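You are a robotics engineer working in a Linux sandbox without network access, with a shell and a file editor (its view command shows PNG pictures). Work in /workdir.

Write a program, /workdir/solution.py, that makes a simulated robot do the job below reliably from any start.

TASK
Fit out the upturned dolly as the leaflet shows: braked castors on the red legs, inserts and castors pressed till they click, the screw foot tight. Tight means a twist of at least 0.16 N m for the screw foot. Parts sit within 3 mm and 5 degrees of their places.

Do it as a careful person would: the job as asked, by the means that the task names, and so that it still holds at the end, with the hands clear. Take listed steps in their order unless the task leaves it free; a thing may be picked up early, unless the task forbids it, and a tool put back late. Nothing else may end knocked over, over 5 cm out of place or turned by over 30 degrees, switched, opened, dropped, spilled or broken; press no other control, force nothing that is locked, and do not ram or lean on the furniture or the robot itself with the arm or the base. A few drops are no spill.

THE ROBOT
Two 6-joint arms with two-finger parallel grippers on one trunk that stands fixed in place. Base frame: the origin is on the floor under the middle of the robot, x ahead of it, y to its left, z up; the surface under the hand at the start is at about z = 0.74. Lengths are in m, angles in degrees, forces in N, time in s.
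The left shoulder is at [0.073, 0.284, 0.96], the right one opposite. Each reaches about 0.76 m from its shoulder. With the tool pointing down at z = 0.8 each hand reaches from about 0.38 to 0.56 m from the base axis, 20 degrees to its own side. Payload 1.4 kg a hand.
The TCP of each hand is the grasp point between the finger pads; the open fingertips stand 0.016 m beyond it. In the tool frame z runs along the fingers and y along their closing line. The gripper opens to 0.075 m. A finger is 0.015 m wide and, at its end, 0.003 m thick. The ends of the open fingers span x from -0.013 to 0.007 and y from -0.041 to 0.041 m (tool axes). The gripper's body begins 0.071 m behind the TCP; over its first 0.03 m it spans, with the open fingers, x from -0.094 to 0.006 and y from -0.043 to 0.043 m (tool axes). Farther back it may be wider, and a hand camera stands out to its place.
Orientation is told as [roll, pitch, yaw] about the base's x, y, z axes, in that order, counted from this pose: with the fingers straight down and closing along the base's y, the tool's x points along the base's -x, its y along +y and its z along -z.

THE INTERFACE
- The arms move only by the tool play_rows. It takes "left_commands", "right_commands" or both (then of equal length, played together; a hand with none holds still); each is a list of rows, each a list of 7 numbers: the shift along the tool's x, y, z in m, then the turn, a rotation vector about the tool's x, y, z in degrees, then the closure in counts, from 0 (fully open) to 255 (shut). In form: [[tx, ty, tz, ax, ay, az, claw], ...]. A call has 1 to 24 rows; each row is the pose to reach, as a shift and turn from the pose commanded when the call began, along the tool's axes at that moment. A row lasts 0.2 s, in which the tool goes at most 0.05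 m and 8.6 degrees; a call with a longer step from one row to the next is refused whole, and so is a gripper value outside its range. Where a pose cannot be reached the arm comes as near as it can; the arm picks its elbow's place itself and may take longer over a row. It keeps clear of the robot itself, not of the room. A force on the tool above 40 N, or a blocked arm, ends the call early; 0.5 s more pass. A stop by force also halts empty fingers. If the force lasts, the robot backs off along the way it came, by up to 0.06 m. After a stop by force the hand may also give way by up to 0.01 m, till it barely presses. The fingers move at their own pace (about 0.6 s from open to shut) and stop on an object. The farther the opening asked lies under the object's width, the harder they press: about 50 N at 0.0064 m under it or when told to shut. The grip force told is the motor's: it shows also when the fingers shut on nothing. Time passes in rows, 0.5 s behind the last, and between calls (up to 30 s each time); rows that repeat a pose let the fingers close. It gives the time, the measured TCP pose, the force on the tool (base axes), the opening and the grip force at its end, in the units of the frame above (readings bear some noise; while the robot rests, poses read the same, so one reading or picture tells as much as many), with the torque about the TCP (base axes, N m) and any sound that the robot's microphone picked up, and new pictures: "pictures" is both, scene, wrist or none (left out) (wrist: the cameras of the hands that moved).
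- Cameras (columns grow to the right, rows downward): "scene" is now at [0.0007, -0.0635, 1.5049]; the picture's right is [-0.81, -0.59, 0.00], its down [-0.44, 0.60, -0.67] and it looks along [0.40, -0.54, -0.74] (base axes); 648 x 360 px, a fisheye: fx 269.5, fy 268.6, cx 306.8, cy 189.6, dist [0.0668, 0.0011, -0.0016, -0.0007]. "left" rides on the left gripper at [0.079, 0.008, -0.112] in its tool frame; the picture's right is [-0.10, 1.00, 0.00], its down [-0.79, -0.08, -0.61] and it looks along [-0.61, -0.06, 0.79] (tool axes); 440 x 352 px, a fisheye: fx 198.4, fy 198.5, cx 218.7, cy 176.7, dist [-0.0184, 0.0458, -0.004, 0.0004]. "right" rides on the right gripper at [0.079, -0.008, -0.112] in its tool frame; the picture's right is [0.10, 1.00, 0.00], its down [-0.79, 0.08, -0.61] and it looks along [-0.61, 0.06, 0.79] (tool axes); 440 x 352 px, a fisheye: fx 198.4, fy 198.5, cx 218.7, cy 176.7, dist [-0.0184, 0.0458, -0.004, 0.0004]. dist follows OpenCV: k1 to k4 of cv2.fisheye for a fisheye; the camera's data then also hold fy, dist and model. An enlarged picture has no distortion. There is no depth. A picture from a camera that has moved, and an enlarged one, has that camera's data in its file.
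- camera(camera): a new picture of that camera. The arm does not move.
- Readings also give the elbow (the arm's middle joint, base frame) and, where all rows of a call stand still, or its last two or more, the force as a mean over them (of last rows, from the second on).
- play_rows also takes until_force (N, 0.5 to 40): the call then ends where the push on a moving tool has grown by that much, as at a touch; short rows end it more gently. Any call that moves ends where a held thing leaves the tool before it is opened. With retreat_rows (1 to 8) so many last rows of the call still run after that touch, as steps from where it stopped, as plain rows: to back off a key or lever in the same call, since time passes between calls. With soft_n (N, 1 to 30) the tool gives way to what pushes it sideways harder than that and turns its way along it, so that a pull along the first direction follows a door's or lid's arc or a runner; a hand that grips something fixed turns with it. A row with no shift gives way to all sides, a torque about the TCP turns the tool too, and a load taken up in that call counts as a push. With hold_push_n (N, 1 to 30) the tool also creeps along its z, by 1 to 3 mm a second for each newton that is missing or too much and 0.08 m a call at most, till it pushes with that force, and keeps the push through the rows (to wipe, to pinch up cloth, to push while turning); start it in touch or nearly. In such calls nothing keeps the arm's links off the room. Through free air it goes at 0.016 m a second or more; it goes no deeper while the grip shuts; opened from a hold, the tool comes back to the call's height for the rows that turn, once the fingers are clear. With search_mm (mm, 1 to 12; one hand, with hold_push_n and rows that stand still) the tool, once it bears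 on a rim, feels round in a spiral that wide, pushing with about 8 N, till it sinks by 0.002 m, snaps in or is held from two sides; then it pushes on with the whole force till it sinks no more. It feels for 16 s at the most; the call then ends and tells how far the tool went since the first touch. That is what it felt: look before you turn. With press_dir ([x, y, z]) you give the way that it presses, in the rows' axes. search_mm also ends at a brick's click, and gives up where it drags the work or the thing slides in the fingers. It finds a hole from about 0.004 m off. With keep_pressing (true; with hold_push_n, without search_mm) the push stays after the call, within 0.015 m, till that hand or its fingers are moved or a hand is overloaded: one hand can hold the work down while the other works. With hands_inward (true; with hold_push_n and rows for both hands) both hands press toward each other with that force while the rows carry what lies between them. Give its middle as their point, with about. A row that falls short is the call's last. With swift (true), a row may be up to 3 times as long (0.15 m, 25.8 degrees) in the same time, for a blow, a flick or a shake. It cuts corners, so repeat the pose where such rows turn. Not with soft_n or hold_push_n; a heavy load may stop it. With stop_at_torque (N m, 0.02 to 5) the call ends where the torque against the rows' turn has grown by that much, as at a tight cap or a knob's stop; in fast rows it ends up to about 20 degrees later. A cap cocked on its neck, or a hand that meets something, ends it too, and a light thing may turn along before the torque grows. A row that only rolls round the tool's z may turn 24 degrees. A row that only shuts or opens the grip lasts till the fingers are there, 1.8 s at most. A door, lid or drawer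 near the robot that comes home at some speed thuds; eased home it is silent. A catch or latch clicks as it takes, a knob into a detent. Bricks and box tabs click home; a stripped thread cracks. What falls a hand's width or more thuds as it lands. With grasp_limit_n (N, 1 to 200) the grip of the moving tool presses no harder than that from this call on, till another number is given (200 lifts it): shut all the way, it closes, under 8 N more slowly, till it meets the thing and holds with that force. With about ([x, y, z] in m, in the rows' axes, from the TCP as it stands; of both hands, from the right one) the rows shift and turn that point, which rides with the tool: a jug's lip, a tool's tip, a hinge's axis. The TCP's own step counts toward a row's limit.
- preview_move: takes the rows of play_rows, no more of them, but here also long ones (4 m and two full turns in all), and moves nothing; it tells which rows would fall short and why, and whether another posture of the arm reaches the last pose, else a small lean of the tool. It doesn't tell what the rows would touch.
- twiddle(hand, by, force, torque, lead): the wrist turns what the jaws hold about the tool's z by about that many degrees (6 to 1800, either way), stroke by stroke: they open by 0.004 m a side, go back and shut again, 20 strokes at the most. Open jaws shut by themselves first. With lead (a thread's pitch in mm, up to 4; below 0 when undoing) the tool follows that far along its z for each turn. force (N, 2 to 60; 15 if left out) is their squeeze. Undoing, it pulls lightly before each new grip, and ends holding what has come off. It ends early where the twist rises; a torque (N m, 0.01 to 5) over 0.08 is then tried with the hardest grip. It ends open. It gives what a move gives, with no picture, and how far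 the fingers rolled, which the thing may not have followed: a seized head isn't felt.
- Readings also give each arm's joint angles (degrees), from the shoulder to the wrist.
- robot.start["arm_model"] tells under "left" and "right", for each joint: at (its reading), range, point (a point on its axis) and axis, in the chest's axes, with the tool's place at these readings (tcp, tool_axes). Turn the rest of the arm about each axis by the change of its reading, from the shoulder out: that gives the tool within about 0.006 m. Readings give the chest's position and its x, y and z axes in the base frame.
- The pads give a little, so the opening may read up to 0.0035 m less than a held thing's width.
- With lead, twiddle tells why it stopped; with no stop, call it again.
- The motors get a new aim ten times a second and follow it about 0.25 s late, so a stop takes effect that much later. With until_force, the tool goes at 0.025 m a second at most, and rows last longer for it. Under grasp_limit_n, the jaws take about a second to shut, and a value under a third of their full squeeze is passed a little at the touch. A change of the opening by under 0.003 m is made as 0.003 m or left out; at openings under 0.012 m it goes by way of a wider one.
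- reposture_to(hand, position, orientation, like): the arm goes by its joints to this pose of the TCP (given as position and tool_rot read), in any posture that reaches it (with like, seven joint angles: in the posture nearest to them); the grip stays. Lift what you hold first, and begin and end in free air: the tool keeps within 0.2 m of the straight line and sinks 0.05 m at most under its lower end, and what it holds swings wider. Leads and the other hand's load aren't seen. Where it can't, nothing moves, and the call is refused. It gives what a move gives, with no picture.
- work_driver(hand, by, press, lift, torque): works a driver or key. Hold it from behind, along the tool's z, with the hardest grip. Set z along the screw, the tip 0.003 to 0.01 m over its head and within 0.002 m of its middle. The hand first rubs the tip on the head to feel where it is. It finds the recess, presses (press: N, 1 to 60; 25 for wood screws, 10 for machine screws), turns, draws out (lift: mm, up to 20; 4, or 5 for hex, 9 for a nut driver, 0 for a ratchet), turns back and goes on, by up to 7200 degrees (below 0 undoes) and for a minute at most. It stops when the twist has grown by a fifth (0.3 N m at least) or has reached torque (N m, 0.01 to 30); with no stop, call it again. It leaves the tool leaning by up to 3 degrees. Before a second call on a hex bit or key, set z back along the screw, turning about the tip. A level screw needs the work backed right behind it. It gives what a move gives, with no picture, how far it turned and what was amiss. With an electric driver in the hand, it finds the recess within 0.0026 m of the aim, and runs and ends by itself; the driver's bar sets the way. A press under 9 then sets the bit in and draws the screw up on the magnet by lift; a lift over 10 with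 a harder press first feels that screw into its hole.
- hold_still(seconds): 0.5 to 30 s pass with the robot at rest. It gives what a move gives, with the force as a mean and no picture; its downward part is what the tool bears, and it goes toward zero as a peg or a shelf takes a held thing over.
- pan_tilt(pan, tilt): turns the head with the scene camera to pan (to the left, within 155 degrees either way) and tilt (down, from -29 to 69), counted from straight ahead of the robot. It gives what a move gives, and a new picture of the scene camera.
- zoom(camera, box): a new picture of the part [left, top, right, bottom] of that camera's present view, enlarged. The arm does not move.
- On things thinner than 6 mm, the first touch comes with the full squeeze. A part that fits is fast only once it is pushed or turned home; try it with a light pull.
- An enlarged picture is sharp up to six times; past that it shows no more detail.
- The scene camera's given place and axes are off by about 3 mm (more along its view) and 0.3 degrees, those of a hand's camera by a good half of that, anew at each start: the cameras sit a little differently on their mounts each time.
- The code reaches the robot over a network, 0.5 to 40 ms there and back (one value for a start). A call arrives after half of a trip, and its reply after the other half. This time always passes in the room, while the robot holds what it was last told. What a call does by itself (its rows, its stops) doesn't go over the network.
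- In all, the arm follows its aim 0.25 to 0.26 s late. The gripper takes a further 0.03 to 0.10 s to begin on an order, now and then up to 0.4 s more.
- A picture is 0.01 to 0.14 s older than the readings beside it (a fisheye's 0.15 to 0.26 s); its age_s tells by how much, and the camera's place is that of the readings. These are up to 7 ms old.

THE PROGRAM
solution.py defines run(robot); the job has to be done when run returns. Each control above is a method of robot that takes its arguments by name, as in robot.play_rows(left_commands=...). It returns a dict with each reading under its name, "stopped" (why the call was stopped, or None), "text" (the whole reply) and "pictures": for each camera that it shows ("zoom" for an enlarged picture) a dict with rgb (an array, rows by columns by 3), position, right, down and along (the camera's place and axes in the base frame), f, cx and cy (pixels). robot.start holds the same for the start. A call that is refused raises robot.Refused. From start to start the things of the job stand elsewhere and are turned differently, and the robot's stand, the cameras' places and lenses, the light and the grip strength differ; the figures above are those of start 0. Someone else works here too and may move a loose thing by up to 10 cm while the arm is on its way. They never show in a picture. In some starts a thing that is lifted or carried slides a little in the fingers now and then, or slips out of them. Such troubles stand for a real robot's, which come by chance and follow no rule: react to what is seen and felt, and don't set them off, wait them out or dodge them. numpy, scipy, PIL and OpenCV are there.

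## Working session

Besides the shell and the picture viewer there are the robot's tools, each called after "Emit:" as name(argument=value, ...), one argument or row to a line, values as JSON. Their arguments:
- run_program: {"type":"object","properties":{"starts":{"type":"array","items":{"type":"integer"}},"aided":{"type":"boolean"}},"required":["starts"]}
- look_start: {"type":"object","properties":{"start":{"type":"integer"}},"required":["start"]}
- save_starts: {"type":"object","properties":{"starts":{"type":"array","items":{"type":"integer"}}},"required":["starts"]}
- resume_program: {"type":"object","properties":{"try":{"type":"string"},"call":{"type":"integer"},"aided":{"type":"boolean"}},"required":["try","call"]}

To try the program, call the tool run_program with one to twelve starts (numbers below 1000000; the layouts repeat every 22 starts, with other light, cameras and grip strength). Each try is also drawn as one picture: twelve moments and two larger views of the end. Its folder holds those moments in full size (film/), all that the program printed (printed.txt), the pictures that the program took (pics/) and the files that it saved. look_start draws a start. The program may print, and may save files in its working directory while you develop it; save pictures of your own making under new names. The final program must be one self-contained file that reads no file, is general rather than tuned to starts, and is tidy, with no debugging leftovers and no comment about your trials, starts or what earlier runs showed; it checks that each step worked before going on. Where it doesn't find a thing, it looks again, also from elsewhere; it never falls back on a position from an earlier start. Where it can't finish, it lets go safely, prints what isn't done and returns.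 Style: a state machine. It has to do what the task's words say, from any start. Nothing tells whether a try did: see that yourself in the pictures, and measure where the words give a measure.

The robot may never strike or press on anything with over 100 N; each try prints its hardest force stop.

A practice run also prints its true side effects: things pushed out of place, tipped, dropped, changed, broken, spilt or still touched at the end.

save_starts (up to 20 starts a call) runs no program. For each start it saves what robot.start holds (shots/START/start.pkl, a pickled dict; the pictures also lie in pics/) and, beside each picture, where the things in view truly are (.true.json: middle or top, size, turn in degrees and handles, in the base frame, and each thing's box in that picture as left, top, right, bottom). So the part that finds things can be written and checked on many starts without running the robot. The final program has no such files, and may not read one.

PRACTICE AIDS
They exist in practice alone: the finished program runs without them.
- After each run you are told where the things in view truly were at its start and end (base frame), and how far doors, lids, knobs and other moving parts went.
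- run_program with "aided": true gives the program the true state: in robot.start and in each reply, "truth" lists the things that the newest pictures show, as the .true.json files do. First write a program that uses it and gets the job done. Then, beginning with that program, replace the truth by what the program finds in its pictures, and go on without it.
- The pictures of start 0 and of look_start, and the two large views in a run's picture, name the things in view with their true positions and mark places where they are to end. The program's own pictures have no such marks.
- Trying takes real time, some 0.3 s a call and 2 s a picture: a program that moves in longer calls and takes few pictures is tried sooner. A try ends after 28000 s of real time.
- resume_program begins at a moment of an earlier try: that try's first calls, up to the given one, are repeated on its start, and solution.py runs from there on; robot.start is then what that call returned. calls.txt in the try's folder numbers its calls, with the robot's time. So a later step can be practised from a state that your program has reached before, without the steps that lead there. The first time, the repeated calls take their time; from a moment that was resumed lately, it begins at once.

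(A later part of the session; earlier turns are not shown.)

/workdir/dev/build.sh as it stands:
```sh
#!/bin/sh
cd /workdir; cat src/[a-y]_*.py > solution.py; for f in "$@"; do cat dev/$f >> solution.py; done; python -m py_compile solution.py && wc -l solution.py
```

```bash
cd /workdir && cat src/e_space.py src/f_find.py src/g_hand.py
```

```text
# ---------------------------------------------------------------- room for the hand

FINGER_SECTIONS = np.array([(16, -8, 3), (-12, -34, 8), (-30, -52, 16), (-52, -94, 25), (-74, -94, 29)], float)
HAND_BALLS = np.array([(x, y, z, 2) for x in np.linspace(-92, 5, 6) for y in np.linspace(-46, 46, 5) for z in (-62, -96)]
                      + [(-44, 0, z, 34) for z in (-120, -160, -200, -240)]
                      + [(79, -8, -112, 26), (40, -4, -120, 22)]) * MM
TRUNK = Kind("trunk", None, None, [box((-200, 165), (-440, 440), (-300, -110)), box((-10, 125), (-365, -235), (-110, 90))])


@functools.lru_cache(None)
def hand_balls(opening):
    """Centres and radii of balls that cover the hand, in the tool's frame."""
    points = []
    for z in (16, 9, 0, -10, -20, -31, -42, -52, -63, -74):
        back, thickness = (np.interp(-z, -FINGER_SECTIONS[:, 0], FINGER_SECTIONS[:, k]) for k in (1, 2))
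        splay = (16 - z) * 0.06
        points += [(x, side * (opening / MM / 2 + y), z, 0) for x in np.linspace(back, 7, int(-back / 14) + 3)
                   for side in (-1, 1) for y in (splay, thickness)]
    return np.r_[np.array(points) * MM, HAND_BALLS]


def hand_solids(T, opening):
    """What the hand hides from a camera."""
    parts = [[(x, side * (opening / MM / 2 + y), z) for z, back, thickness in rows for x in (back, 7)
              for y in (0, thickness)] for side in (-1, 1) for rows in (FINGER_SECTIONS[:2], FINGER_SECTIONS[1:])]
    parts += [list(itertools.product((-94, 7), (-48, 48), (-98, -60))),
              list(itertools.product((-75, -13), (-31, 31), (-220, -90)))]
    return [Solid(np.array(corners) * MM, grow=1.2 * MM).moved(T) for corners in parts]


class Space:
    """The boxes that the hand has to keep clear of."""

    def __init__(self, things, table=True):
        boxes = [(thing.T @ T, half) for thing in things for T, half in thing.kind.boxes]
        self.boxes = [(inverse(T).astype(np.float32), half.astype(np.float32)) for T, half in boxes]
        self.middles = np.array([T[:3, 3] for T, _ in boxes]).reshape(-1, 3)
        self.extents = np.array([np.abs(T[:3, :3]) @ half for T, half in boxes]).reshape(-1, 3)
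        self.floor = TABLE if table else 0.0

    def clearance(self, poses, balls, most=0.02):
        """For each pose, the least distance from the boxes and the table of balls that ride with it."""
        points = (balls[:, :3] @ np.swapaxes(poses[:, :3, :3], 1, 2) + poses[:, None, :3, 3]).astype(np.float32)
        low, high = (points - balls[:, 3:]).min(1)[:, None], (points + balls[:, 3:]).max(1)[:, None]
        least = np.minimum(low[:, 0, 2] - self.floor, most)
        close = (np.abs((low + high) / 2 - self.middles) - (high - low) / 2 - self.extents).max(-1) < most
        for k in np.flatnonzero(close.any(0)):
            (back, half), near = self.boxes[k], close[:, k]
            beyond = np.abs(carry(back, points[near])) - half
            outside = np.maximum(beyond, 0)
            distance = np.sqrt(dot(outside, outside)) + np.minimum(beyond.max(-1), 0) - balls[:, 3]
            least[near] = np.minimum(least[near], distance.min(1))
        return least


class Bench:
    """What is known to stand on the table, and the seats on the dolly."""

    def __init__(self, chest):
        self.trunk, self.dolly, self.things = Thing(TRUNK, chest), None, []
        self.steps = leaflet_steps()

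    def seats(self):
        return [seat for step in self.steps for seat in step]

    def of(self, kind):
        return [thing for thing in self.things if thing.kind is kind]

    def loose(self, *kinds):
        return [thing for thing in self.things if thing.kind in (kinds or PARTS) and thing.seat is None]

    def work(self):
        """The dolly with the parts that it has so far."""
        return [self.dolly] + [thing for thing in self.things if thing.seat is not None]

    def move_dolly(self, T):
        change = T @ inverse(self.dolly.T)
        for thing in self.work():
            thing.T = change @ thing.T

    def solids(self, *but):
        return [solid for thing in self.things if thing not in but for solid in thing.solids()]

    def space(self, *but, table=True):
        return Space([thing for thing in self.things + [self.trunk] if thing not in but], table)


# ---------------------------------------------------------------- finding things

CELL = 0.003
GROUND = np.stack(np.meshgrid(np.arange(0.12, 0.85, CELL), np.arange(-0.95, 0.25, CELL), TABLE), -1)[:, :, 0]

# Tests on the logarithms of red, green and blue, taken against the table's.
COLOURS = {"blue": lambda r, g, b: b - r > 0.75,
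           "yellow": lambda r, g, b: (g - b > 0.55) & (g > -0.5),
           "black": lambda r, g, b: (r < -0.75) & (g < -0.55) & (b - r < 0.75),
           "white": lambda r, g, b: (b > 0.3) & (g > 0.1),
           "grey": lambda r, g, b: (b - r > 0.28) & (b - r < 0.75) & (g > -0.7) & (g < 0.2),
           "wood": lambda r, g, b: (r - b > 0.12) & (g < -0.15) & (r - g < 0.5)}


def hidden(view, points, blockers):
    eye = view.camera[:3, 3]
    return np.any([solid.first_hit(eye, points - eye) < 1.2 for solid in blockers] + [np.zeros(len(points))], axis=0)


def colour_spots(kind, view, height, blockers):
    """Places at that height where a patch of the kind's colour and size lies in plain sight, the likeliest first."""
    bare = GROUND[::6, ::6].reshape(-1, 3)
    bare = bare[view.shows(view.pixels(bare)) & (np.abs(bare[:, :2] - (0.4, -0.38)) < (0.2, 0.45)).all(1)]
    bare = bare[~hidden(view, bare, blockers)]
    if len(bare) < 20:
        return []
    table = np.median(np.log(view.sample(view.pixels(bare)[None], 1.0)[0] + 6), axis=0)
    points = GROUND + Z * (height - TABLE)
    pixels = view.pixels(points)
    mask = COLOURS[kind.colour](*np.moveaxis(np.log(view.sample(pixels, 1.0) + 6) - table, -1, 0)) & view.shows(pixels)
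    mask[mask] = ~hidden(view, points[mask], blockers)
    size = 0.45 * kind.radius / CELL
    inner, outer = (cv2.GaussianBlur(mask.astype(np.float32), (0, 0), size * k, borderType=cv2.BORDER_CONSTANT)
                    for k in (1, 2))
    worth = inner - outer
    peaks = (worth == maximum_filter(worth, int(3 * size))) & (worth > 0.04)
    return points[peaks][np.argsort(-worth[peaks])]


def lying_belief(T, across, height, tilt, spin):
    """Information on the pose T of a thing that lies on the table, in the thing's own axes."""
    axes = np.kron(np.eye(2), T[:3, :3])
    return axes.T @ belief((across, across, height), (tilt, tilt, spin)) @ axes


def poses_about(kind, place):
    """The ways a thing of that kind can lie with its middle over a place."""
    step = 15 if kind.radius < 0.1 else 6
    poses = []
    for rest in kind.rests:
        period = 360 // len(kind.turns) if abs(rest[2, 2]) > 0.99 else 360
        middle = carry(rest, kind.middle)
        poses += [shift(place[0], place[1], TABLE) @ turn(Z, yaw) @ shift(-middle[0], -middle[1]) @ rest
                  for yaw in range(0, period, step)]
    return poses


def spun(thing):
    """A thing's pose, turned about the upright through its middle in all the ways that look different."""
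    period = 360 // len(thing.kind.turns) if abs(thing.T[2, 2]) > 0.9 else 360
    return [pose(thing.middle()) @ turn(Z, yaw) @ pose(-thing.middle()) @ thing.T for yaw in range(0, period, 15)]


def levelled(view, T, height):
    """The pose moved along the line of sight to a known height."""
    return pose(view.at_height(view.pixels(T[:3, 3]), height), T[:3, :3])


def nearest_turn(kind, T, like):
    return min(T @ kind.turns, key=lambda other: apart(other, like)[1])


def locate(kind, guesses, view, blockers, reach):
    """The best fit of a thing that lies within reach mm of one of the guessed poses, or None."""
    slack = kind.radius / MM * (7 if kind.radius < 0.1 else 3) * DEG
    slid = []
    for T in guesses:
        score, swung = slide_to_match(kind.shape, T, view, blockers, reach, slack / 2)
        before, after = carry(T, kind.middle), carry(swung, kind.middle)
        slid.append((score, pose(view.at_height(view.pixels(after), before[2]) - before) @ T))
    slid.sort(key=lambda entry: -entry[0])
    reaches = [r for r in (16, 10, 6, 4) if r < 2 * slack] + [3, 2, 1.2, 0.8]
    fits = [fit_shape(kind.shape, T, [view], lying_belief(T, reach, 0.8 * slack, 0.1 * slack, 15), reaches, blockers)
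            for score, T in slid[:4] if score > max(0.25, 0.8 * slid[0][0])]
    best = max(fits, key=lambda fit: fit.share * min(fit.found, 60), default=None)
    return best if best is not None and best.good(kind.likeness) else None


def search(kind, view, blockers, count):
    """Up to count things of a kind that lie on the table and are not among the blockers."""
    found = []
    for place in colour_spots(kind, view, TABLE + carry(kind.rests[0], kind.middle)[2], blockers)[:count + 5]:
        others = list(blockers) + [solid for thing in found for solid in thing.solids()]
        if len(found) < count and not hidden(view, place[None], others[len(blockers):])[0]:
            fit = locate(kind, poses_about(kind, place), view, others, min(0.55 * kind.radius / MM, 70))
            if fit is not None:
                found.append(Thing(kind, levelled(view, fit.T, TABLE + kind.rests[0][2, 3])))
    return found


def search_rack(rack, view, blockers):
    """The castors and the foot that stand in the rack's holes."""
    found = []
    for y in RACK_SLOTS:
        slot = rack.T @ at(0, y, RACK_TOP)
        if any(solid.distance(carry(slot, Z * 0.02)) < 0.01 for solid in blockers):
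            continue
        fits = [(locate(kind, [slot @ turn(Z, yaw) for yaw in yaws], view, blockers, 8), kind)
                for kind, yaws in ((PLAIN, range(0, 360, 15)), (FOOT, (0, 15, 30)))]
        fits = [(fit.share, fit.T, kind) for fit, kind in fits if fit is not None]
        if fits:
            _, T, kind = max(fits, key=lambda entry: entry[0])
            kind = BRAKED if kind is PLAIN and has_pedal(T, view) else kind
            found.append(Thing(kind, levelled(view, T, slot[2, 3] + (2 * MM if kind is FOOT else 0))))
    return found


def has_pedal(T, view):
    points = carry(T, np.array(list(itertools.product((36, 40, 44), (-8, -4, 0, 4, 8), (17,)))) * MM)
    red, green, _ = np.log(view.sample(view.pixels(points)[None], 0.6)[0] + 6).T
    return np.sum(red - green > 0.6) >= 3


# ---------------------------------------------------------------- the working hand

MARGIN = 0.014       # room kept round the hand on its way
STAND_OFF = 0.05     # from where the hand looks at a part before it takes it
PAD_GIVE = 0.0015    # by which the opening reads less than a held thing's width


class Trouble(Exception):
    """A step did not go as it should."""


def eased(a, b):
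    """Joint aims from a to b that start and end gently."""
    count = int(np.abs((b - a) * (1.4, 1.4, 1.2, 1, 1, 1)).max() / 5.2) + 2
    return list(a + (b - a) * (1 - np.cos(np.linspace(0, np.pi, count + 1)[1:, None])) / 2)


def line_between(A, B, step):
    """Poses on the straight way from A to B, at most step metres and 6 degrees apart."""
    move = to_step(inverse(A) @ B)
    count = int(max(np.linalg.norm(move[:3]) / step, np.linalg.norm(move[3:]) / DEG / 6)) + 1
    return np.array([A @ to_pose(move * k / count) for k in range(1, count + 1)])


def zoom_on(robot, name, picture, camera, point, radius):
    """An enlarged picture of a ball in space, from a camera at a pose whose lens is that of the picture."""
    view = View(picture, camera)
    distance = np.linalg.norm(point - camera[:3, 3])
    half = min(max(view.focal[0] * np.arctan(radius / distance), 37), view.size.min() / 2)
    middle = np.clip(view.pixels(np.asarray(point)), half, view.size - half)
    return robot.zoom(camera=name, box=[int(v) for v in np.r_[middle - half, middle + half]])["pictures"]["zoom"]


class Hand:
    """The right hand with its camera, moved by where it truly is."""

    def __init__(self, robot):
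        self.robot, self.arm = robot, Arm(robot, "right")
        self.model = Calibration(self.arm)
        self.part = self.hold = None    # what it holds, and that part's pose in the tool's frame
        self.span = 0.0                 # the held part's width between the pads
        self.bias = np.zeros(6)         # what the aims have to add for the joints to rest where they should
        self.chance = np.random.default_rng(0)

    def tool(self):
        return self.model.tool()

    def solids(self):
        return hand_solids(self.tool(), self.arm.width)

    def balls(self):
        balls = hand_balls(round(self.arm.width, 3))
        return balls if self.part is None else np.r_[balls, self.part.kind.balls(self.hold)]

    def load(self):
        """The held part, where it is now."""
        self.part.T = self.tool() @ self.hold
        return self.part

    def has(self, span):
        """Whether the fingers have stopped on something of about that width."""
        return -0.006 < self.arm.width + PAD_GIVE - span < 0.004

    def load_shape(self):
        """The held part's shape as the grip squashes it."""
        kind = self.part.kind
        ratio = min((self.arm.width + PAD_GIVE) / self.span, 1.0)
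        return kind.shape.squashed(self.hold[1, :3], ratio) if kind.soft else kind.shape

    def zoom(self, point, radius):
        lens = self.robot.start["pictures"]["right"]
        picture = zoom_on(self.robot, "right", lens, self.model.camera(), point, radius)
        return View(picture, self.model.camera())

    def wide_view(self):
        return View(self.robot.camera(camera="right")["pictures"]["right"], self.model.camera())

    def room(self, poses):
        return joint_room(self.model.joints(poses))

    def joints(self, poses):
        q = self.model.joints(poses)
        if np.min(joint_room(q)) < 0.5:
            raise Trouble("a pose is out of reach")
        return q

    def play(self, aims, **options):
        reply = self.arm.play(aims, **options)
        if reply["stopped"]:
            self.arm.anchor()
            raise Trouble(f"the arm was stopped ({reply['stopped']})")
        return reply

    def fingers(self, opening, limit=200):
        self.arm.claw = float(255 * (1 - min(opening, OPENING) / OPENING))
        self.play([self.arm.aim] * (4 if limit == 200 else 7), grasp_limit_n=limit)

    def line_to(self, T, step):
        return self.joints(line_between(self.model.tool(self.arm.aim - self.bias), T, step)) + self.bias

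    def glide(self, T, step=0.01):
        """Moves the tool along a straight line."""
        self.play(self.line_to(T, step))

    def settle(self, T, within=0.4 * MM):
        """Glides to a pose in free air and works off what the joints' friction and sag leave."""
        q, way = self.joints(T), list(self.line_to(T, 0.01))
        for _ in range(4):
            self.play(way + shaken(q + self.bias))
            way = []
            if apart(self.tool(), T)[0] < within:
                break
            self.bias = np.clip(self.bias + 0.8 * (q - self.arm.q), -1.5 * FRICTION, 1.5 * FRICTION)

    def creep(self, poses, point=None, force=0):
        """Goes through poses with a tremor that frees the joints, and presses at a point with a force."""
        q = self.joints(poses)
        if point is not None:
            q = q + SERVO_GIVE * joint_torques(self.model.links(q), point, force)
        return self.play(q + self.bias + TREMOR * (-1) ** np.arange(len(q))[:, None])

    def route(self, goal, space):
        """Corners of a way through joint space to the goal that keeps clear of everything, or None."""
        start, balls = self.arm.aim, self.balls()
        ends = self.model.tool(np.array([start, goal]))
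        end_room = space.clearance(ends, balls)
        for attempt in range(400):
            lifts = self.chance.normal(0, (0.3, 1, 0.7, 0.7, 0.2, 0.5), (2, 6)) * min(attempt / 3 + 4, 22)
            lifts[:, 1] = -np.abs(lifts[:, 1])
            corners = ([start, goal] if attempt == 0 else [start, (start + goal) / 2 + lifts[0], goal] if attempt % 3 == 1
                       else [start, start + lifts[0], goal + lifts[1], goal])
            path = np.vstack([np.linspace(a, b, int(np.abs(b - a).max() / 1.5) + 2) for a, b in zip(corners, corners[1:])])
            if joint_room(path).min() < min(2, joint_room(start)):
                continue
            tools = self.model.tool(path)
            gone = np.linalg.norm(tools[:, None, :3, 3] - ends[:, :3, 3], axis=-1)
            if np.all(space.clearance(tools, balls) >= np.minimum((end_room + 0.25 * gone).min(1) - MM, MARGIN)):
                return corners
        return None

    def travel(self, goal, space):
        """Takes the hand to a pose, or to joint angles, round whatever stands in the way."""
        corners = self.route(self.joints(goal) if goal.ndim == 2 else goal, space)
        if corners is None:
            raise Trouble("no free way for the hand")
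        aims = [q for a, b in zip(corners, corners[1:]) for q in eased(a, b)]
        self.play(aims + aims[-1:])

    def reach_for(self, T, opening, space):
        """Travels to a pose, to stand there with that opening; the fingers stay the narrower way meanwhile."""
        if opening < self.arm.width:
            self.fingers(opening)
        self.travel(T, space)
        if opening > self.arm.width + 2 * MM:
            self.fingers(opening)

    def let_go(self, opening):
        """Stops pushing, opens the fingers and draws them back along their length."""
        T, self.part = self.tool(), None
        self.play(list(np.linspace(self.arm.aim, self.arm.q + self.bias, 3)[1:]))
        self.fingers(opening)
        self.glide(T @ shift(z=-STAND_OFF))

    def rise(self, space):
        """Lifts the hand out from among the things, straight up or back along the fingers."""
        T = self.tool()
        if space.clearance(T[None], self.balls())[0] < MARGIN:
            ways = np.array([[pose(k * way) @ T for k in (0.01, 0.025, STAND_OFF)] for way in (-T[:3, 2], Z)])
            worth = [space.clearance(way, self.balls()).sum() - (self.room(way).min() < 1) for way in ways]
            self.glide(ways[np.argmax(worth), -1])

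    def viewpoints(self, point, distance, space):
        """Free poses from which the camera faces a point, the most comfortable first."""
        bearing = np.arctan2(*(point - self.arm.base[:3, 3])[1::-1]) / DEG
        options = sorted(itertools.product((0, -25, 25, -55, 55, -85, 85), (0, 10, 20, 30, 40, -10, -20), (1, 0.8, 0.6)),
                         key=lambda o: abs(o[0]) / 2 + abs(o[1]) + 70 * (1 - o[2]))
        poses = np.array([pose(point) @ turn(Z, bearing) @ turn(Y, -tilt) @ turn(Z, swing)
                          @ pose(axes=FLIPPED) @ shift(-0.02, 0, -distance * share) for swing, tilt, share in options])
        poses = poses[self.room(poses) > 5]
        return poses[space.clearance(poses, self.balls()) > MARGIN]

    def find_fingers(self, views):
        """Corrects the camera's given place on the hand by where the wide open fingers show in its views."""
        lever = adjoint(self.arm.mount)
        prior = np.linalg.inv(lever @ np.linalg.inv(belief(2.0, 0.15)) @ lever.T)
        fit = fit_shape(FINGERS, I, [view.taken_from(self.arm.mount) for view in views], prior, (5, 3, 2, 1, 0.7))
        if fit.good(0.45, 60):
            self.arm.mount = inverse(fit.T) @ self.arm.mount
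```

```bash
cd /workdir && cat src/h_plan.py src/i_eyes.py
```

```text
# ---------------------------------------------------------------- choosing grips and places

PLAY = 0.013        # by which the open fingers are wider than the part
SLIDES = (15, 25, 33, 41)    # millimetres by which the dolly may be drawn away from the rack
SIGHT = np.array([(*np.multiply((79, -8, -172), k) + (0, 0, 5), 6) for k in np.linspace(0.15, 0.7, 9)]) * MM
LANES = Kind("lanes", None, None,
             [box((RAIL_END, RAIL_END + 70), (-26, 26), (0, 40), turn(Z, end) @ at(y=y))
              for end in (0, 180) for y in (-RAIL_Y, RAIL_Y)])
UPWARD = np.array([0.02 * Z, 0.04 * Z])


def way_out(kind, T):
    """Shifts that take a part out of its seat at T, and on to where it can be seen in the hand."""
    out = T[:3, 2] * (kind.depth + 0.007)
    return np.array([out / 2, out, out + Z * (0.006 if T[2, 2] > 0.5 else 0.045)])


class Move:
    """A part, the grip to take it by, and its goal: a seat, or else a pose on the table."""

    def __init__(self, cost, part, grip, width, seat=None, place=None):
        self.cost, self.part, self.grip, self.width, self.seat, self.place = cost, part, grip, width, seat, place


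def best_grip(costs, part, seat=None, place=None):
    k = costs.argmin()
    return Move(costs[k], part, part.kind.grips[k], part.kind.widths[k], seat, place)


def cheapest(moves):
    return min((move for move in moves if move and np.isfinite(move.cost)), key=lambda move: move.cost, default=None)


class Planner:
    """Weighs the ways to handle the parts as things stand; an impossible way costs infinitely much."""

    def __init__(self, hand, bench, *ignored):
        self.hand, self.bench, self.ignored = hand, bench, ignored
        self.least = 1.5 * MM if hand.part is None else -0.3 * MM    # room asked for round the fingertips
        self.spaces = functools.lru_cache(None)(self._spaces)

    def _spaces(self, part):
        """Apart from the part in hand: the dolly with its parts and the table, and all the rest."""
        work = self.bench.work()
        return Space([thing for thing in work if thing is not part]), self.bench.space(part, *work, *self.ignored, table=False)

    def effort(self, tools, widths, way, part=None):
        """The cost of taking or leaving a part with the tool at each of these poses."""
        work, others = self.spaces(part)
        cost = np.full(len(tools), np.inf)
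        for width in np.unique(widths):
            which = np.flatnonzero((widths == width) & (tools[:, 2, 2] < -0.63))
            poses = np.array([tools[which] @ shift(z=-back) for back in (0, 0.02, STAND_OFF)]
                             + [pose(step) @ tools[which] for step in (0 * Z, *way)])
            room = self.hand.room(poses).min(0)
            which, poses, room = which[room > 3], poses[:, room > 3], room[room > 3]
            if len(which) == 0:
                continue
            gap, touch = np.ones((2, len(which)))
            for group, balls in ((poses[:3], hand_balls(width + PLAY)), (poses[3:], hand_balls(width))):
                tips, flat = balls[:, 2] > -0.025, group.reshape(-1, 4, 4)
                free = np.minimum(others.clearance(flat, balls), work.clearance(flat, balls[~tips]))
                gap = np.minimum(gap, free.reshape(group.shape[:2]).min(0))
                touch = np.minimum(touch, work.clearance(flat, balls[tips]).reshape(group.shape[:2]).min(0))
            lean = np.arccos(np.minimum(-tools[which, 2, 2], 1)) / DEG
            total = lean + 1.5 * np.maximum(15 - room, 0) + 0.7 * np.maximum(12 - gap / MM, 0) ** 2
            cost[which] = np.where((gap > 2 * MM) & (touch > self.least), total, np.inf)
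        return cost

    def taking(self, part, T=None, grips=slice(None)):
        """The cost of each grip on a part where it lies, or if it lay at T."""
        tools = (part.T if T is None else T) @ part.kind.grips[grips]
        unseen = np.any([space.clearance(tools, SIGHT) < 0 for space in self.spaces(part)], axis=0)
        return self.effort(tools, part.kind.widths[grips], UPWARD, part) + 40 * unseen

    def seating(self, seat, grips, widths, part=None):
        """The cost of each grip at a seat, for each turn of the part that fits there."""
        kind, T = seat.kind, self.bench.dolly.T @ seat.T
        way = way_out(kind, T)
        blocked = self.spaces(part)[1].clearance(np.array([pose(step) @ T for step in way]), kind.balls()).min() < 3 * MM
        tools = (T @ kind.turns[:, None] @ grips).reshape(-1, 4, 4)
        cost = self.effort(tools, np.tile(widths, len(kind.turns)), way, part).reshape(len(kind.turns), -1)
        return cost + (np.inf if blocked else 0)

    def fitting(self, part, seat):
        return self.seating(seat, part.kind.grips, part.kind.widths, part).min(0)

    def direct(self, part, seats):
        """The best way to take a part straight to one of the seats."""
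        taking = self.taking(part)
        return cheapest(best_grip(taking + self.fitting(part, seat), part, seat) for seat in seats)

    def places(self, part):
        """Free places on the table, well within reach, for each the poses in which the part may be laid there."""
        dolly = self.bench.dolly.T
        if not part.kind.rests:
            return
        spots = np.array([shift(x, y, TABLE) for x in np.arange(0.22, 0.5, 0.025) for y in np.arange(-0.76, 0.05, 0.025)])
        kept = [Thing(LANES, dolly)] + [Thing(DOLLY, dolly @ at(x)) for x in SLIDES[1::2]]
        ball = np.array([[0, 0, 0.01, part.kind.radius]])
        free = np.minimum(self.bench.space(part, table=False).clearance(spots, ball) - 0.008,
                          Space(kept, table=False).clearance(spots, ball))
        reach = np.linalg.norm(spots[:, :2, 3] - self.hand.arm.base[:2, 3], axis=1)
        rank = np.abs(reach - 0.39) - 3 * free + 0.2 * np.linalg.norm(spots[:, :3, 3] - part.middle(), axis=1)
        rest = part.kind.rests[0]
        rest = pose(-carry(rest, part.kind.middle) * (1, 1, 0)) @ rest
        for k in np.argsort(rank)[free[np.argsort(rank)] > 0][:12]:
            yield [spots[k] @ turn(Z, yaw) @ rest for yaw in range(0, 360, 30)]

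    def laying(self, part, T, grips, widths):
        """The cost of each grip for laying a part down at T, for each of its turns."""
        tools = (T @ part.kind.turns[:, None] @ grips).reshape(-1, 4, 4)
        return self.effort(tools, np.tile(widths, len(part.kind.turns)), UPWARD, part).reshape(len(part.kind.turns), -1)

    def best_place(self, part, grips, widths, costs, onward):
        """Cost, grip and pose for laying a part where it is easy to take again; onward is each grip's later cost."""
        again = np.flatnonzero(np.isfinite(onward))
        best = (np.inf, 0, None)
        for tried, poses in enumerate(self.places(part) if len(again) and len(grips) else ()):
            for T in poses:
                later = (self.taking(part, T, again) + onward[again]).min()
                if later + costs.min() < best[0]:
                    cost = self.laying(part, T, grips, widths) + costs + later
                    way, grip = np.unravel_index(cost.argmin(), cost.shape)
                    best = min(best, (cost.min(), grip, T @ part.kind.turns[way]), key=lambda entry: entry[0])
            if tried >= 2 and np.isfinite(best[0]):
                break
        return best

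    def by_the_table(self, part, seats):
        """The best way to lay a part down so that it can go to one of the seats; with no seats, just aside."""
        kind, taking = part.kind, self.taking(part)
        first = np.argsort(taking)[:min(np.isfinite(taking).sum(), 6)]
        onward = np.min([self.fitting(part, seat) for seat in seats], 0) if seats else np.zeros(len(taking))
        cost, grip, T = self.best_place(part, kind.grips[first], kind.widths[first], taking[first], onward)
        return Move(cost + 40, part, kind.grips[first[grip]], kind.widths[first[grip]], place=T) if T is not None else None

    def onward(self, move):
        """Where the held part can go, held as it is: to its seat or place if possible, or else to a free place."""
        part, grips, widths = self.hand.part, inverse(self.hand.hold)[None], np.array([round(self.hand.arm.width, 3)])
        if move.seat is not None:
            cost = self.seating(move.seat, grips, widths)[:, 0]
            goal = self.bench.dolly.T @ move.seat.T @ part.kind.turns[cost.argmin()]
            if np.isfinite(cost.min()):
                return Move(cost.min(), part, grips[0], move.width, move.seat, goal)
        elif move.place is not None and np.isfinite(self.laying(part, move.place, grips, widths)[0, 0]):
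            return move
        cost, _, T = self.best_place(part, grips, widths, np.zeros(1), np.zeros(len(part.kind.grips)))
        return cheapest([Move(cost, part, grips[0], move.width, place=T)])

    def poking(self, seat):
        """The best way to push a part home with the fingertips."""
        kind, T = seat.kind, self.bench.dolly.T @ seat.T
        cost = self.effort(T @ kind.pokes, kind.poke_widths, way_out(kind, T), seat.part)
        return cheapest([Move(cost.min(), seat.part, kind.pokes[cost.argmin()], kind.poke_widths[cost.argmin()], seat, T)])

    def best_move(self, parts, seats):
        move = cheapest(self.direct(part, seats) for part in parts)
        if move is None or move.cost > 70:
            return cheapest([move] + [self.by_the_table(part, seats) for part in parts])
        return move

    def aside(self, things, near):
        """A move that takes one of the things out of the way, the one nearest to some points first."""
        for thing in sorted(things, key=lambda t: np.linalg.norm(t.middle() - near, axis=1).min()):
            move = self.by_the_table(thing, [])
            if move is not None:
                return move
        return None


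def seat_cost(planner, seats):
    return max(planner.seating(seat, seat.kind.grips, seat.kind.widths).min() for seat in seats)


def room_needed(hand, bench, seats, start):
    """Where to slide the dolly, at most to the last of SLIDES from its start, to free the seats; None if not at all."""
    here, small = bench.dolly.T, bench.loose(BUFFER, INSERT, RING)
    gone = (inverse(start) @ here)[0, 3] / MM
    options = [(seat_cost(Planner(hand, bench, *small), seats) - 15, None)]
    for x in SLIDES:
        if x > gone + 8:
            bench.move_dolly(here @ at(x - gone))
            if not in_the_way(bench, bench.dolly.T, bench.of(LEAFLET) + bench.of(RACK)):
                options.append((seat_cost(Planner(hand, bench, *small), seats) + 0.3 * x, bench.dolly.T))
    bench.move_dolly(here)
    return min(options, key=lambda option: option[0])[1]


def in_the_way(bench, goal, things):
    """The things that the dolly would run into on its way to the goal."""
    way = np.array([bench.dolly.T] + list(line_between(bench.dolly.T, goal, 0.01))) @ inverse(bench.dolly.T)
    swept = Space([Thing(thing.kind, T @ thing.T) for T in way for thing in bench.work()], table=False)
    return [thing for thing in things if swept.clearance(thing.T[None], thing.kind.balls())[0] < 6 * MM]


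def next_move(hand, bench, seats, home):
    """The next thing to do toward filling the open seats of a step, or None; home is where the dolly first stood."""
    kind, planner = seats[0].kind, Planner(hand, bench)
    targets = np.array([(bench.dolly.T @ seat.T)[:3, 3] for seat in seats])
    if kind is BUFFER and len(seats) == 2 and seats[0].T[0, 3] < 0:
        goal = room_needed(hand, bench, seats, home)
        if goal is not None:
            obstacles = in_the_way(bench, goal, bench.loose())
            if obstacles:
                return planner.aside(obstacles, targets)
            return cheapest([best_grip(planner.taking(bench.dolly), bench.dolly, place=goal)])
    parts = bench.loose(kind)
    move = planner.best_move(parts, seats)
    if move is None or move.cost > 160:
        near = np.r_[targets, [part.middle() for part in parts]]
        for thing in sorted(bench.loose(BUFFER, INSERT, RING), key=lambda t: np.linalg.norm(t.middle() - targets, axis=1).min()):
            if np.sort(np.linalg.norm(thing.middle() - near, axis=1))[int(thing in parts)] < 0.17:
                freed = Planner(hand, bench, thing).best_move([part for part in parts if part is not thing], seats)
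                if freed is not None and (move is None or freed.cost < move.cost - 60):
                    return planner.aside([thing], near) or move
    return move


# ---------------------------------------------------------------- keeping track with the cameras

class Eyes:
    """Keeps the bench and the hand's calibration in step with what the cameras show."""

    def __init__(self, hand, bench):
        self.hand, self.bench, self.model = hand, bench, hand.model

    def blockers(self, *but):
        held = [] if self.hand.part in (None, *but) else self.hand.load().solids()
        return self.hand.solids() + held + self.bench.solids(*but)

    def missing(self, kind):
        """How many parts of a kind are not accounted for."""
        held = self.hand.part is not None and self.hand.part.kind is kind
        return sum(seat.kind is kind for seat in self.bench.seats()) - len(self.bench.of(kind)) - held

    def any_missing(self):
        return any(self.missing(kind) for kind in PARTS)

    def scene_views(self, pan, tilt):
        """The head camera's whole picture, and enlargements along the table."""
        robot = self.hand.robot
        picture = self.hand.arm.note(robot.pan_tilt(pan=pan, tilt=tilt))["pictures"]["scene"]
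        return [View(picture)] + [View(zoom_on(robot, "scene", picture, camera_pose(picture), np.array([0.42, y, TABLE]), 0.27))
                                  for y in (-0.38, -0.06, -0.68)]

    def find_fixtures(self, views):
        """Looks for whichever of the dolly, the leaflet and the rack is not known yet."""
        for kind, order in ((DOLLY, (1, 0)), (LEAFLET, (0,)), (RACK, (2, 0))):
            for k in order:
                if not self.bench.of(kind):
                    self.bench.things += search(kind, views[k], self.blockers(), 1)
        if self.bench.dolly is None and self.bench.of(DOLLY):
            self.bench.dolly = self.bench.of(DOLLY)[0]
            self.model.put_dolly(self.bench.dolly.T, 0, 0)

    def find_parts(self, view):
        """Adds the missing parts that a view shows."""
        for rack in self.bench.of(RACK):
            if any(self.missing(kind) for kind in (FOOT, PLAIN, BRAKED)):
                for thing in search_rack(rack, view, self.blockers(rack)):
                    self.bench.things += [thing] * (self.missing(thing.kind) > 0)
        for kind in PARTS:
            if self.missing(kind) and kind.rests:
                self.bench.things += search(kind, view, self.blockers(), self.missing(kind))

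    def in_sight(self, thing, view, share=0.7):
        """Whether a view would show most of a thing's outline."""
        middle = thing.middle()
        if (middle - view.camera[:3, 3]) @ view.camera[:3, 2] < 0.05 or not view.shows(view.pixels(middle), 25):
            return False
        whole, seen = (len(thing.kind.shape.outline(thing.T, view, others)[0]) for others in ([], self.blockers(thing)))
        return seen > share * whole

    def relocate(self, thing, view, reach):
        """The pose of a thing that lies within reach mm of where it is thought to be, or None."""
        guesses = spun(thing) if thing.kind in PARTS else [thing.T]
        fit = locate(thing.kind, guesses, view, self.blockers(thing), reach)
        return fit and nearest_turn(thing.kind, fit.T, thing.T)

    def refresh(self, view):
        """Corrects the places of the things in a view, forgets the parts that are gone and looks for the missing."""
        for thing in self.bench.of(RACK) + self.bench.loose():
            if self.in_sight(thing, view, 0.7 if thing.kind in PARTS else 0.3):
                T = self.relocate(thing, view, 15)
                if T is not None:
                    thing.T = levelled(view, T, thing.T[2, 3])
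                elif thing.kind in PARTS and np.linalg.norm(thing.middle() - view.camera[:3, 3]) < 0.36:
                    self.bench.things.remove(thing)
        self.find_parts(view)

    def find_dolly(self, view, q=None):
        """Fits the dolly in a view of the hand's camera and learns from it; gives the pose that this view shows."""
        model, dolly = self.model, self.bench.dolly
        q = self.hand.arm.q if q is None else q
        guess, view = model.dolly(), view.taken_from(model.camera(q))
        blockers = self.blockers(dolly) if q is self.hand.arm.q else hand_solids(model.tool(q), OPENING)
        model.put_dolly(guess, 0.25, 0.08)
        fit = fit_shape(DOLLY.shape, guess, [view], model.dolly_belief(q) / 9, (4, 2, 1, 0.6), blockers)
        if not fit.good(0.62, 60):
            prior = np.linalg.inv(np.linalg.inv(model.dolly_belief(q) / 9) + np.linalg.inv(belief((8, 8, 1), (0.1, 0.1, 3))))
            start = slide_to_match(DOLLY.shape, guess, view, blockers, 25, 3)[1]
            fit = max(fit, fit_shape(DOLLY.shape, guess, [view], prior, (8, 5, 3, 2, 1, 0.6), blockers, start),
                      key=lambda other: other.share)
            if not fit.good(0.5, 60):
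                raise Trouble("the dolly is not where it was")
        seen = inverse(view.camera) @ fit.T
        if model.surprise(q, seen, fit.information) > 40:
            model.put_dolly(guess, 6, 2)
        model.learn(q, seen, fit.information)
        self.bench.move_dolly(model.dolly())
        return model.camera(q) @ seen

    def find_load(self, view):
        """Measures how the part sits between the fingers."""
        hand = self.hand
        view, shape, guess = view.taken_from(self.model.camera()), hand.load_shape(), hand.load().T
        blockers = self.blockers(hand.part)
        fit = fit_shape(shape, guess, [view], belief(1.5, 3), (3, 2, 1, 0.6, 0.5), blockers)
        if not fit.good(0.62):
            for tilt in (0, -8, 8, -16, 16, -25, 25):
                leaning = hand.tool() @ turn(Y, tilt) @ hand.hold
                start = slide_to_match(shape, leaning, view, blockers, 10, 1)[1]
                fit = max(fit, fit_shape(shape, leaning, [view], belief(4, 6), (4, 3, 2, 1, 0.6, 0.5), blockers, start),
                          key=lambda other: other.share * min(other.found, 60))
            if not fit.good(0.5):
                raise Trouble(f"the {hand.part.kind.name} does not show between the fingers")
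        hand.hold = inverse(hand.tool()) @ fit.T

    def seated(self, seat, view):
        """The pose of a seat's part in the frame of the seat, or None if it does not show there."""
        part, kind = seat.part, seat.kind
        dolly = self.find_dolly(view)
        view, home, blockers = view.taken_from(self.model.camera()), dolly @ seat.T, self.blockers(part)
        now = dolly @ inverse(self.bench.dolly.T) @ part.T
        guesses = [now @ turn(Z, yaw) for yaw in (0, 15, 30)] if kind is FOOT else [now]
        fits = [fit_shape(kind.shape, T, [view], belief((1, 1, 2), (2, 2, 8)), (3, 2, 1, 0.6), blockers) for T in guesses]
        if not any(fit.good(0.62) for fit in fits):
            fits += [fit_shape(kind.shape, home @ shift(z=out), [view], belief(3, 8), (5, 3, 2, 1, 0.6), blockers)
                     for out in np.arange(0, kind.depth + 0.004, 0.004)]
        fit = max(fits, key=lambda other: other.share * min(other.found, 40))
        return nearest_turn(kind, inverse(home) @ fit.T, I) if fit.good(0.5, 20) else None

    def viewpoint_for(self, thing):
        """A pose of the hand from which the camera sees the most of a part, with the dolly round it."""
        poses = self.hand.viewpoints(thing.middle(), 0.11, self.bench.space())[:40]
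        lens, others = View(self.hand.robot.start["pictures"]["right"]), self.bench.solids(thing)
        shown = [len(thing.kind.shape.outline(thing.T, lens.taken_from(T @ self.model.mount()), others)[0]) - k / 2
                 for k, T in enumerate(poses)]
        if not shown:
            raise Trouble(f"no free place to look at the {thing.kind.name} from")
        return poses[np.argmax(shown)]
```

```bash
cd /workdir && dev/build.sh log.py
```

```text
2108 solution.py
```

Emit:
run_program(
  starts=[1],
)

```text
start 1: the program ran to its end; ended at 208 s after 64 calls; force stops 0; side effects: none; picture: runs/028_start1/film.png
truly, at the start (base frame, m): end buffer middle [0.246, -0.753, 0.752], turned -110.0 degrees; bumper ring middle [0.236, -0.017, 0.748], turned -85.0 degrees; end buffer middle [0.301, -0.751, 0.752], turned 83.0 degrees; bumper ring middle [0.317, 0.023, 0.748], turned -83.0 degrees; end buffer middle [0.469, -0.767, 0.752], turned -92.0 degrees; bumper ring middle [0.424, 0.024, 0.748], turned -108.0 degrees; end buffer middle [0.475, -0.719, 0.752], turned 83.0 degrees; bumper ring middle [0.538, -0.011, 0.748], turned -83.0 degrees; leg insert middle [0.216, -0.692, 0.756], turned -112.0 degrees; plain castor middle [0.296, -0.13, 0.792], turned -87.0 degrees; leg insert middle [0.294, -0.626, 0.756], turned -125.0 degrees; plain castor middle [0.482, -0.122, 0.792], turned -87.0 degrees; leg insert middle [0.477, -0.652, 0.756], turned -99.0 degrees; braked castor middle [0.359, -0.131, 0.792], turned -87.0 degrees; leg insert middle [0.378, -0.71, 0.756], turned -59.0 degrees; braked castor middle [0.544, -0.122, 0.792], turned -87.0 degrees
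truly, at the end (base frame, m): end buffer middle [0.246, -0.753, 0.752], turned -110.0 degrees; bumper ring middle [0.347, -0.036, 0.748], turned -30.0 degrees; end buffer middle [0.301, -0.751, 0.752], turned 83.0 degrees; bumper ring middle [0.317, 0.023, 0.748], turned -83.0 degrees; end buffer middle [0.469, -0.767, 0.752], turned -92.0 degrees; bumper ring middle [0.424, 0.024, 0.748], turned -108.0 degrees; end buffer middle [0.475, -0.719, 0.752], turned 83.0 degrees; bumper ring middle [0.538, -0.011, 0.748], turned -83.0 degrees; leg insert middle [0.216, -0.692, 0.756], turned -112.0 degrees; plain castor middle [0.296, -0.13, 0.792], turned -87.0 degrees; leg insert middle [0.294, -0.626, 0.756], turned -125.0 degrees; plain castor middle [0.482, -0.122, 0.792], turned -87.0 degrees; leg insert middle [0.477, -0.652, 0.756], turned -99.0 degrees; braked castor middle [0.359, -0.131, 0.792], turned -87.0 degrees; leg insert middle [0.378, -0.71, 0.756], turned -59.0 degrees; braked castor middle [0.544, -0.122, 0.792], turned -87.0 degrees
Not done: end buffer at the red corner 1, end buffer at the red corner 2, end buffer at the blue corner 1, end buffer at the blue corner 2, screw foot at the middle boss, bumper ring at the blue corner 1, bumper ring at the blue corner 2, bumper ring at the red corner 1, bumper ring at the red corner 2, leg insert at the blue corner 1, leg insert at the blue corner 2, leg insert at the red corner 1, leg insert at the red corner 2, plain castor at the blue corner 1, plain castor at the blue corner 2, braked castor at the red corner 1, braked castor at the red corner 2
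```

```bash
cd /workdir && cat runs/028_start1/log.txt
```

```text
SURVEY t=0 call=0 
   parts #7 missing [0, 0, 0, 4, 0, 0]
   parts #7 missing [0, 0, 0, 1, 0, 0]
CALIBRATE t=4 call=7 
   dolly #19 728/0.90 x3 [-0.13  0.07 -0.03] local [-0.   -0.01 -0.03]
   dolly #19 652/0.77 x1 [-0.19  0.17  0.01] local [-0.15  0.12  0.17]
   dolly #19 576/0.84 x1 [-0.58 -0.11 -0.24] local [ 0.13 -0.17  0.21]
   dolly #19 570/0.70 x1 [0.09 0.09 0.03] local [ 0.08 -0.18  0.2 ]
   dolly #19 616/0.77 x1 [ 0.03 -0.11  0.03] local [-0.08  0.03 -0.1 ]
SEARCH t=35 call=19 
   reloc #21 leg insert [ 0.48 -0.65] 162/0.96 x4 [ 4.8 -4.3 -2.8  2.6]
   reloc #21 leg insert [ 0.3  -0.63] 132/1.00 x4 [ 1.2 -2.9 -3.6  2.1]
   reloc #21 leg insert [ 0.38 -0.71] 172/0.95 x4 [ 2.  -3.2 -1.8  0.3]
   parts #21 missing [0, 0, 0, 0, 0, 0]
   reloc #24 rack [ 0.42 -0.11] 114/0.95 x1 [ 4.2 -2.1 35.1  0.5]
   reloc #24 screw foot [ 0.42 -0.12] 94/0.78 x3 [-0.2  2.5 -2.1  0.8]
   reloc #24 braked castor [ 0.36 -0.13] 203/0.61 x4 [-2.1  3.1 -1.6  0.8]
   reloc #24 plain castor [ 0.3  -0.13] 161/0.61 x4 [-2.9  2.7 -0.5  0.4]
   reloc #24 bumper ring [ 0.54 -0.01] 247/0.97 x4 [ 2.4  5.4 -5.3  1.4]
   reloc #24 bumper ring [0.42 0.02] 248/0.95 x4 [-0.4  6.1 -3.8  5.9]
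   reloc #24 bumper ring [0.32 0.02] 276/0.95 x4 [-2.4  5.5 -1.4  0.5]
   parts #24 missing [0, 0, 0, 0, 0, 0]
CHOOSE t=48 call=24 
LOOK t=48 call=24 bumper ring[ 0.24 -0.02] -> [ 0.34 -0.03] cost 62 lean 0
   reloc #27 bumper ring [ 0.24 -0.02] 188/0.98 x4 [-3.2  3.1  1.9  0.6]
GRASP t=76 call=27 
   settle [ 0.46  0.04 -0.09]
CARRY t=86 call=32 
   load #34 187/0.98 x1  [0.01 0.04 1.34] [-0.47 -0.59  0.13] w 54.1
LAY t=90 call=34 
CHOOSE t=97 call=39 
LOOK t=97 call=39 end buffer[ 0.24 -0.02] -> [0.24 0.01] cost 87 lean 0
   reloc #42 end buffer [ 0.24 -0.02] none None
SEARCH t=102 call=42 
   reloc #44 plain castor [ 0.29 -0.13] 222/0.78 x4 [-0.2 -2.1  1.   1.1]
   reloc #44 bumper ring [0.42 0.03] 260/0.97 x4 [ 3.1 -2.2 -3.9  6. ]
   reloc #44 bumper ring [0.32 0.03] 262/0.99 x4 [ 1.4 -2.5 -1.5  0.6]
   reloc #44 bumper ring [ 0.35 -0.03] 257/0.94 x4 [ 0.1 -1.6 -2.   0.3]
   parts #44 missing [0, 0, 0, 0, 0, 0]
CHOOSE t=105 call=44 
SEARCH t=105 call=44 
   reloc #47 leg insert [ 0.48 -0.66] 165/0.97 x4 [ 1.5 -0.7 -2.5  0.2]
   reloc #47 leg insert [ 0.3  -0.63] 132/1.00 x4 [-0.1 -0.6 -4.   0.1]
   reloc #47 leg insert [ 0.38 -0.71] 174/0.97 x4 [ 0.3 -0.7 -1.4  0.1]
   reloc #47 leg insert [ 0.22 -0.69] 160/0.91 x4 [-1.1 -1.3 -3.4  0.4]
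   parts #47 missing [0, 0, 0, 0, 0, 0]
   reloc #50 rack [ 0.44 -0.11] 72/0.71 x1 [23.1 -0.3 33.4  0.5]
   reloc #50 braked castor [ 0.54 -0.12] 231/0.82 x4 [ 0.6  2.7 -2.7  0.7]
   reloc #50 plain castor [ 0.48 -0.12] 203/0.87 x4 [-0.3  2.6 -1.6  0.7]
   reloc #50 screw foot [ 0.42 -0.11] 92/0.77 x3 [ 0.8  0.4 -2.2  1.3]
   reloc #50 braked castor [ 0.36 -0.13] 221/0.67 x4 [ 0.1  0.5 -1.3  0.7]
   reloc #50 plain castor [ 0.3  -0.13] 199/0.62 x4 [-0.5  3.2  0.8  0.6]
   reloc #50 bumper ring [ 0.54 -0.01] 191/0.96 x4 [ 2.8  1.3 -3.   2.5]
   reloc #50 bumper ring [0.42 0.02] 208/0.97 x4 [ 0.6  5.5 -2.9  4.8]
   reloc #50 bumper ring [0.32 0.02] 277/0.95 x4 [-0.9  4.3 -1.7  3.2]
   reloc #50 bumper ring [ 0.35 -0.04] 256/0.93 x4 [-0.1  4.9 -3.6  0.8]
   parts #50 missing [0, 0, 0, 0, 0, 0]
CHOOSE t=135 call=50 
SEARCH t=135 call=50 
   reloc #53 leg insert [ 0.48 -0.66] 168/0.98 x4 [ 2.6 -0.8 -3.2  0.7]
   reloc #53 leg insert [ 0.3  -0.63] 132/1.00 x4 [-0.2 -0.5 -3.4  0.1]
   reloc #53 leg insert [ 0.38 -0.71] 167/0.96 x4 [ 0.4 -0.5 -1.1  0.4]
   reloc #53 leg insert [ 0.22 -0.69] 164/0.93 x4 [-1.4 -1.6 -4.   0. ]
   parts #53 missing [0, 0, 0, 0, 0, 0]
   reloc #56 rack [ 0.48 -0.11] 68/0.66 x1 [-17.3  -2.5  32.3   0.4]
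   reloc #56 braked castor [ 0.54 -0.12] 246/0.87 x4 [ 1.5 -0.4 -3.   0.4]
   reloc #56 plain castor [ 0.48 -0.12] 202/0.87 x4 [ 0.7 -0.4 -2.1  0.4]
   reloc #56 screw foot [ 0.42 -0.11] 90/0.76 x3 [ 0.5 -0.4 -2.3  0.5]
   reloc #56 braked castor [ 0.36 -0.13] 211/0.62 x4 [ 0.  -0.5 -2.4  0.2]
   reloc #56 plain castor [ 0.29 -0.13] 196/0.61 x4 [ 0.1 -0.4  1.7  0.4]
   reloc #56 bumper ring [ 0.54 -0.01] 200/0.99 x4 [ 1.9  0.5 -3.3  1.8]
   reloc #56 bumper ring [0.42 0.03] 193/0.91 x4 [ 1.1  1.  -4.   5.7]
   reloc #56 bumper ring [0.32 0.03] 277/0.95 x4 [-0.2  0.1 -1.7  3. ]
   reloc #56 bumper ring [ 0.35 -0.03] 254/0.92 x4 [ 0.1  0.7 -4.   0.4]
   parts #56 missing [0, 0, 0, 0, 0, 0]
CHOOSE t=165 call=56 
SEARCH t=165 call=56 
   reloc #59 leg insert [ 0.48 -0.66] 157/0.93 x4 [ 1.8 -0.8 -3.3  1. ]
   reloc #59 leg insert [ 0.3  -0.63] 132/1.00 x4 [ 0.  -0.4 -3.5  0.1]
   reloc #59 leg insert [ 0.38 -0.71] 172/0.95 x4 [ 0.3 -0.6 -1.6  0.2]
   reloc #59 leg insert [ 0.22 -0.69] 158/0.90 x4 [-0.8 -0.9 -3.1  0.2]
   parts #59 missing [0, 0, 0, 0, 0, 0]
   reloc #62 rack [ 0.47 -0.11] 78/0.74 x1 [-14.7  -2.2  32.3   0.5]
   reloc #62 braked castor [ 0.54 -0.12] 232/0.82 x4 [ 3.2  0.3 -4.   0.5]
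   reloc #62 plain castor [ 0.48 -0.12] 198/0.86 x4 [ 1.1  0.2 -2.4  0.6]
   reloc #62 screw foot [ 0.42 -0.11] 92/0.77 x3 [ 0.1  0.2 -1.7  1. ]
   reloc #62 braked castor [ 0.36 -0.13] 207/0.62 x4 [ 0.1  0.1 -2.   0.2]
   reloc #62 plain castor [ 0.29 -0.13] 204/0.63 x4 [-0.1 -0.1  0.8  0.3]
   reloc #62 bumper ring [ 0.54 -0.01] 199/0.98 x4 [ 2.6  1.5 -4.2  1.5]
   reloc #62 bumper ring [0.42 0.03] 195/0.91 x4 [ 1.2  2.  -4.1  0.2]
   reloc #62 bumper ring [0.32 0.03] 275/0.94 x4 [-0.2  0.8 -1.7  0.1]
   reloc #62 bumper ring [ 0.35 -0.03] 253/0.91 x4 [ 0.1  1.3 -4.2  1.1]
   parts #62 missing [0, 0, 0, 0, 0, 0]
CHOOSE t=196 call=62 
FINISH t=196 call=62 
>>> Not done: end buffer at the red corner 1, end buffer at the red corner 2, end buffer at the blue corner 1, end buffer at the blue corner 2, screw foot at the middle boss, bumper ring at the blue corner 1, bumper ring at the blue corner 2, bumper ring at the red corner 1, bumper ring at the red corner 2, leg insert at the blue corner 1, leg insert at the blue corner 2, leg insert at the red corner 1, leg insert at the red corner 2, plain castor at the blue corner 1, plain castor at the blue corner 2, braked castor at the red corner 1, braked castor at the red corner 2
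```

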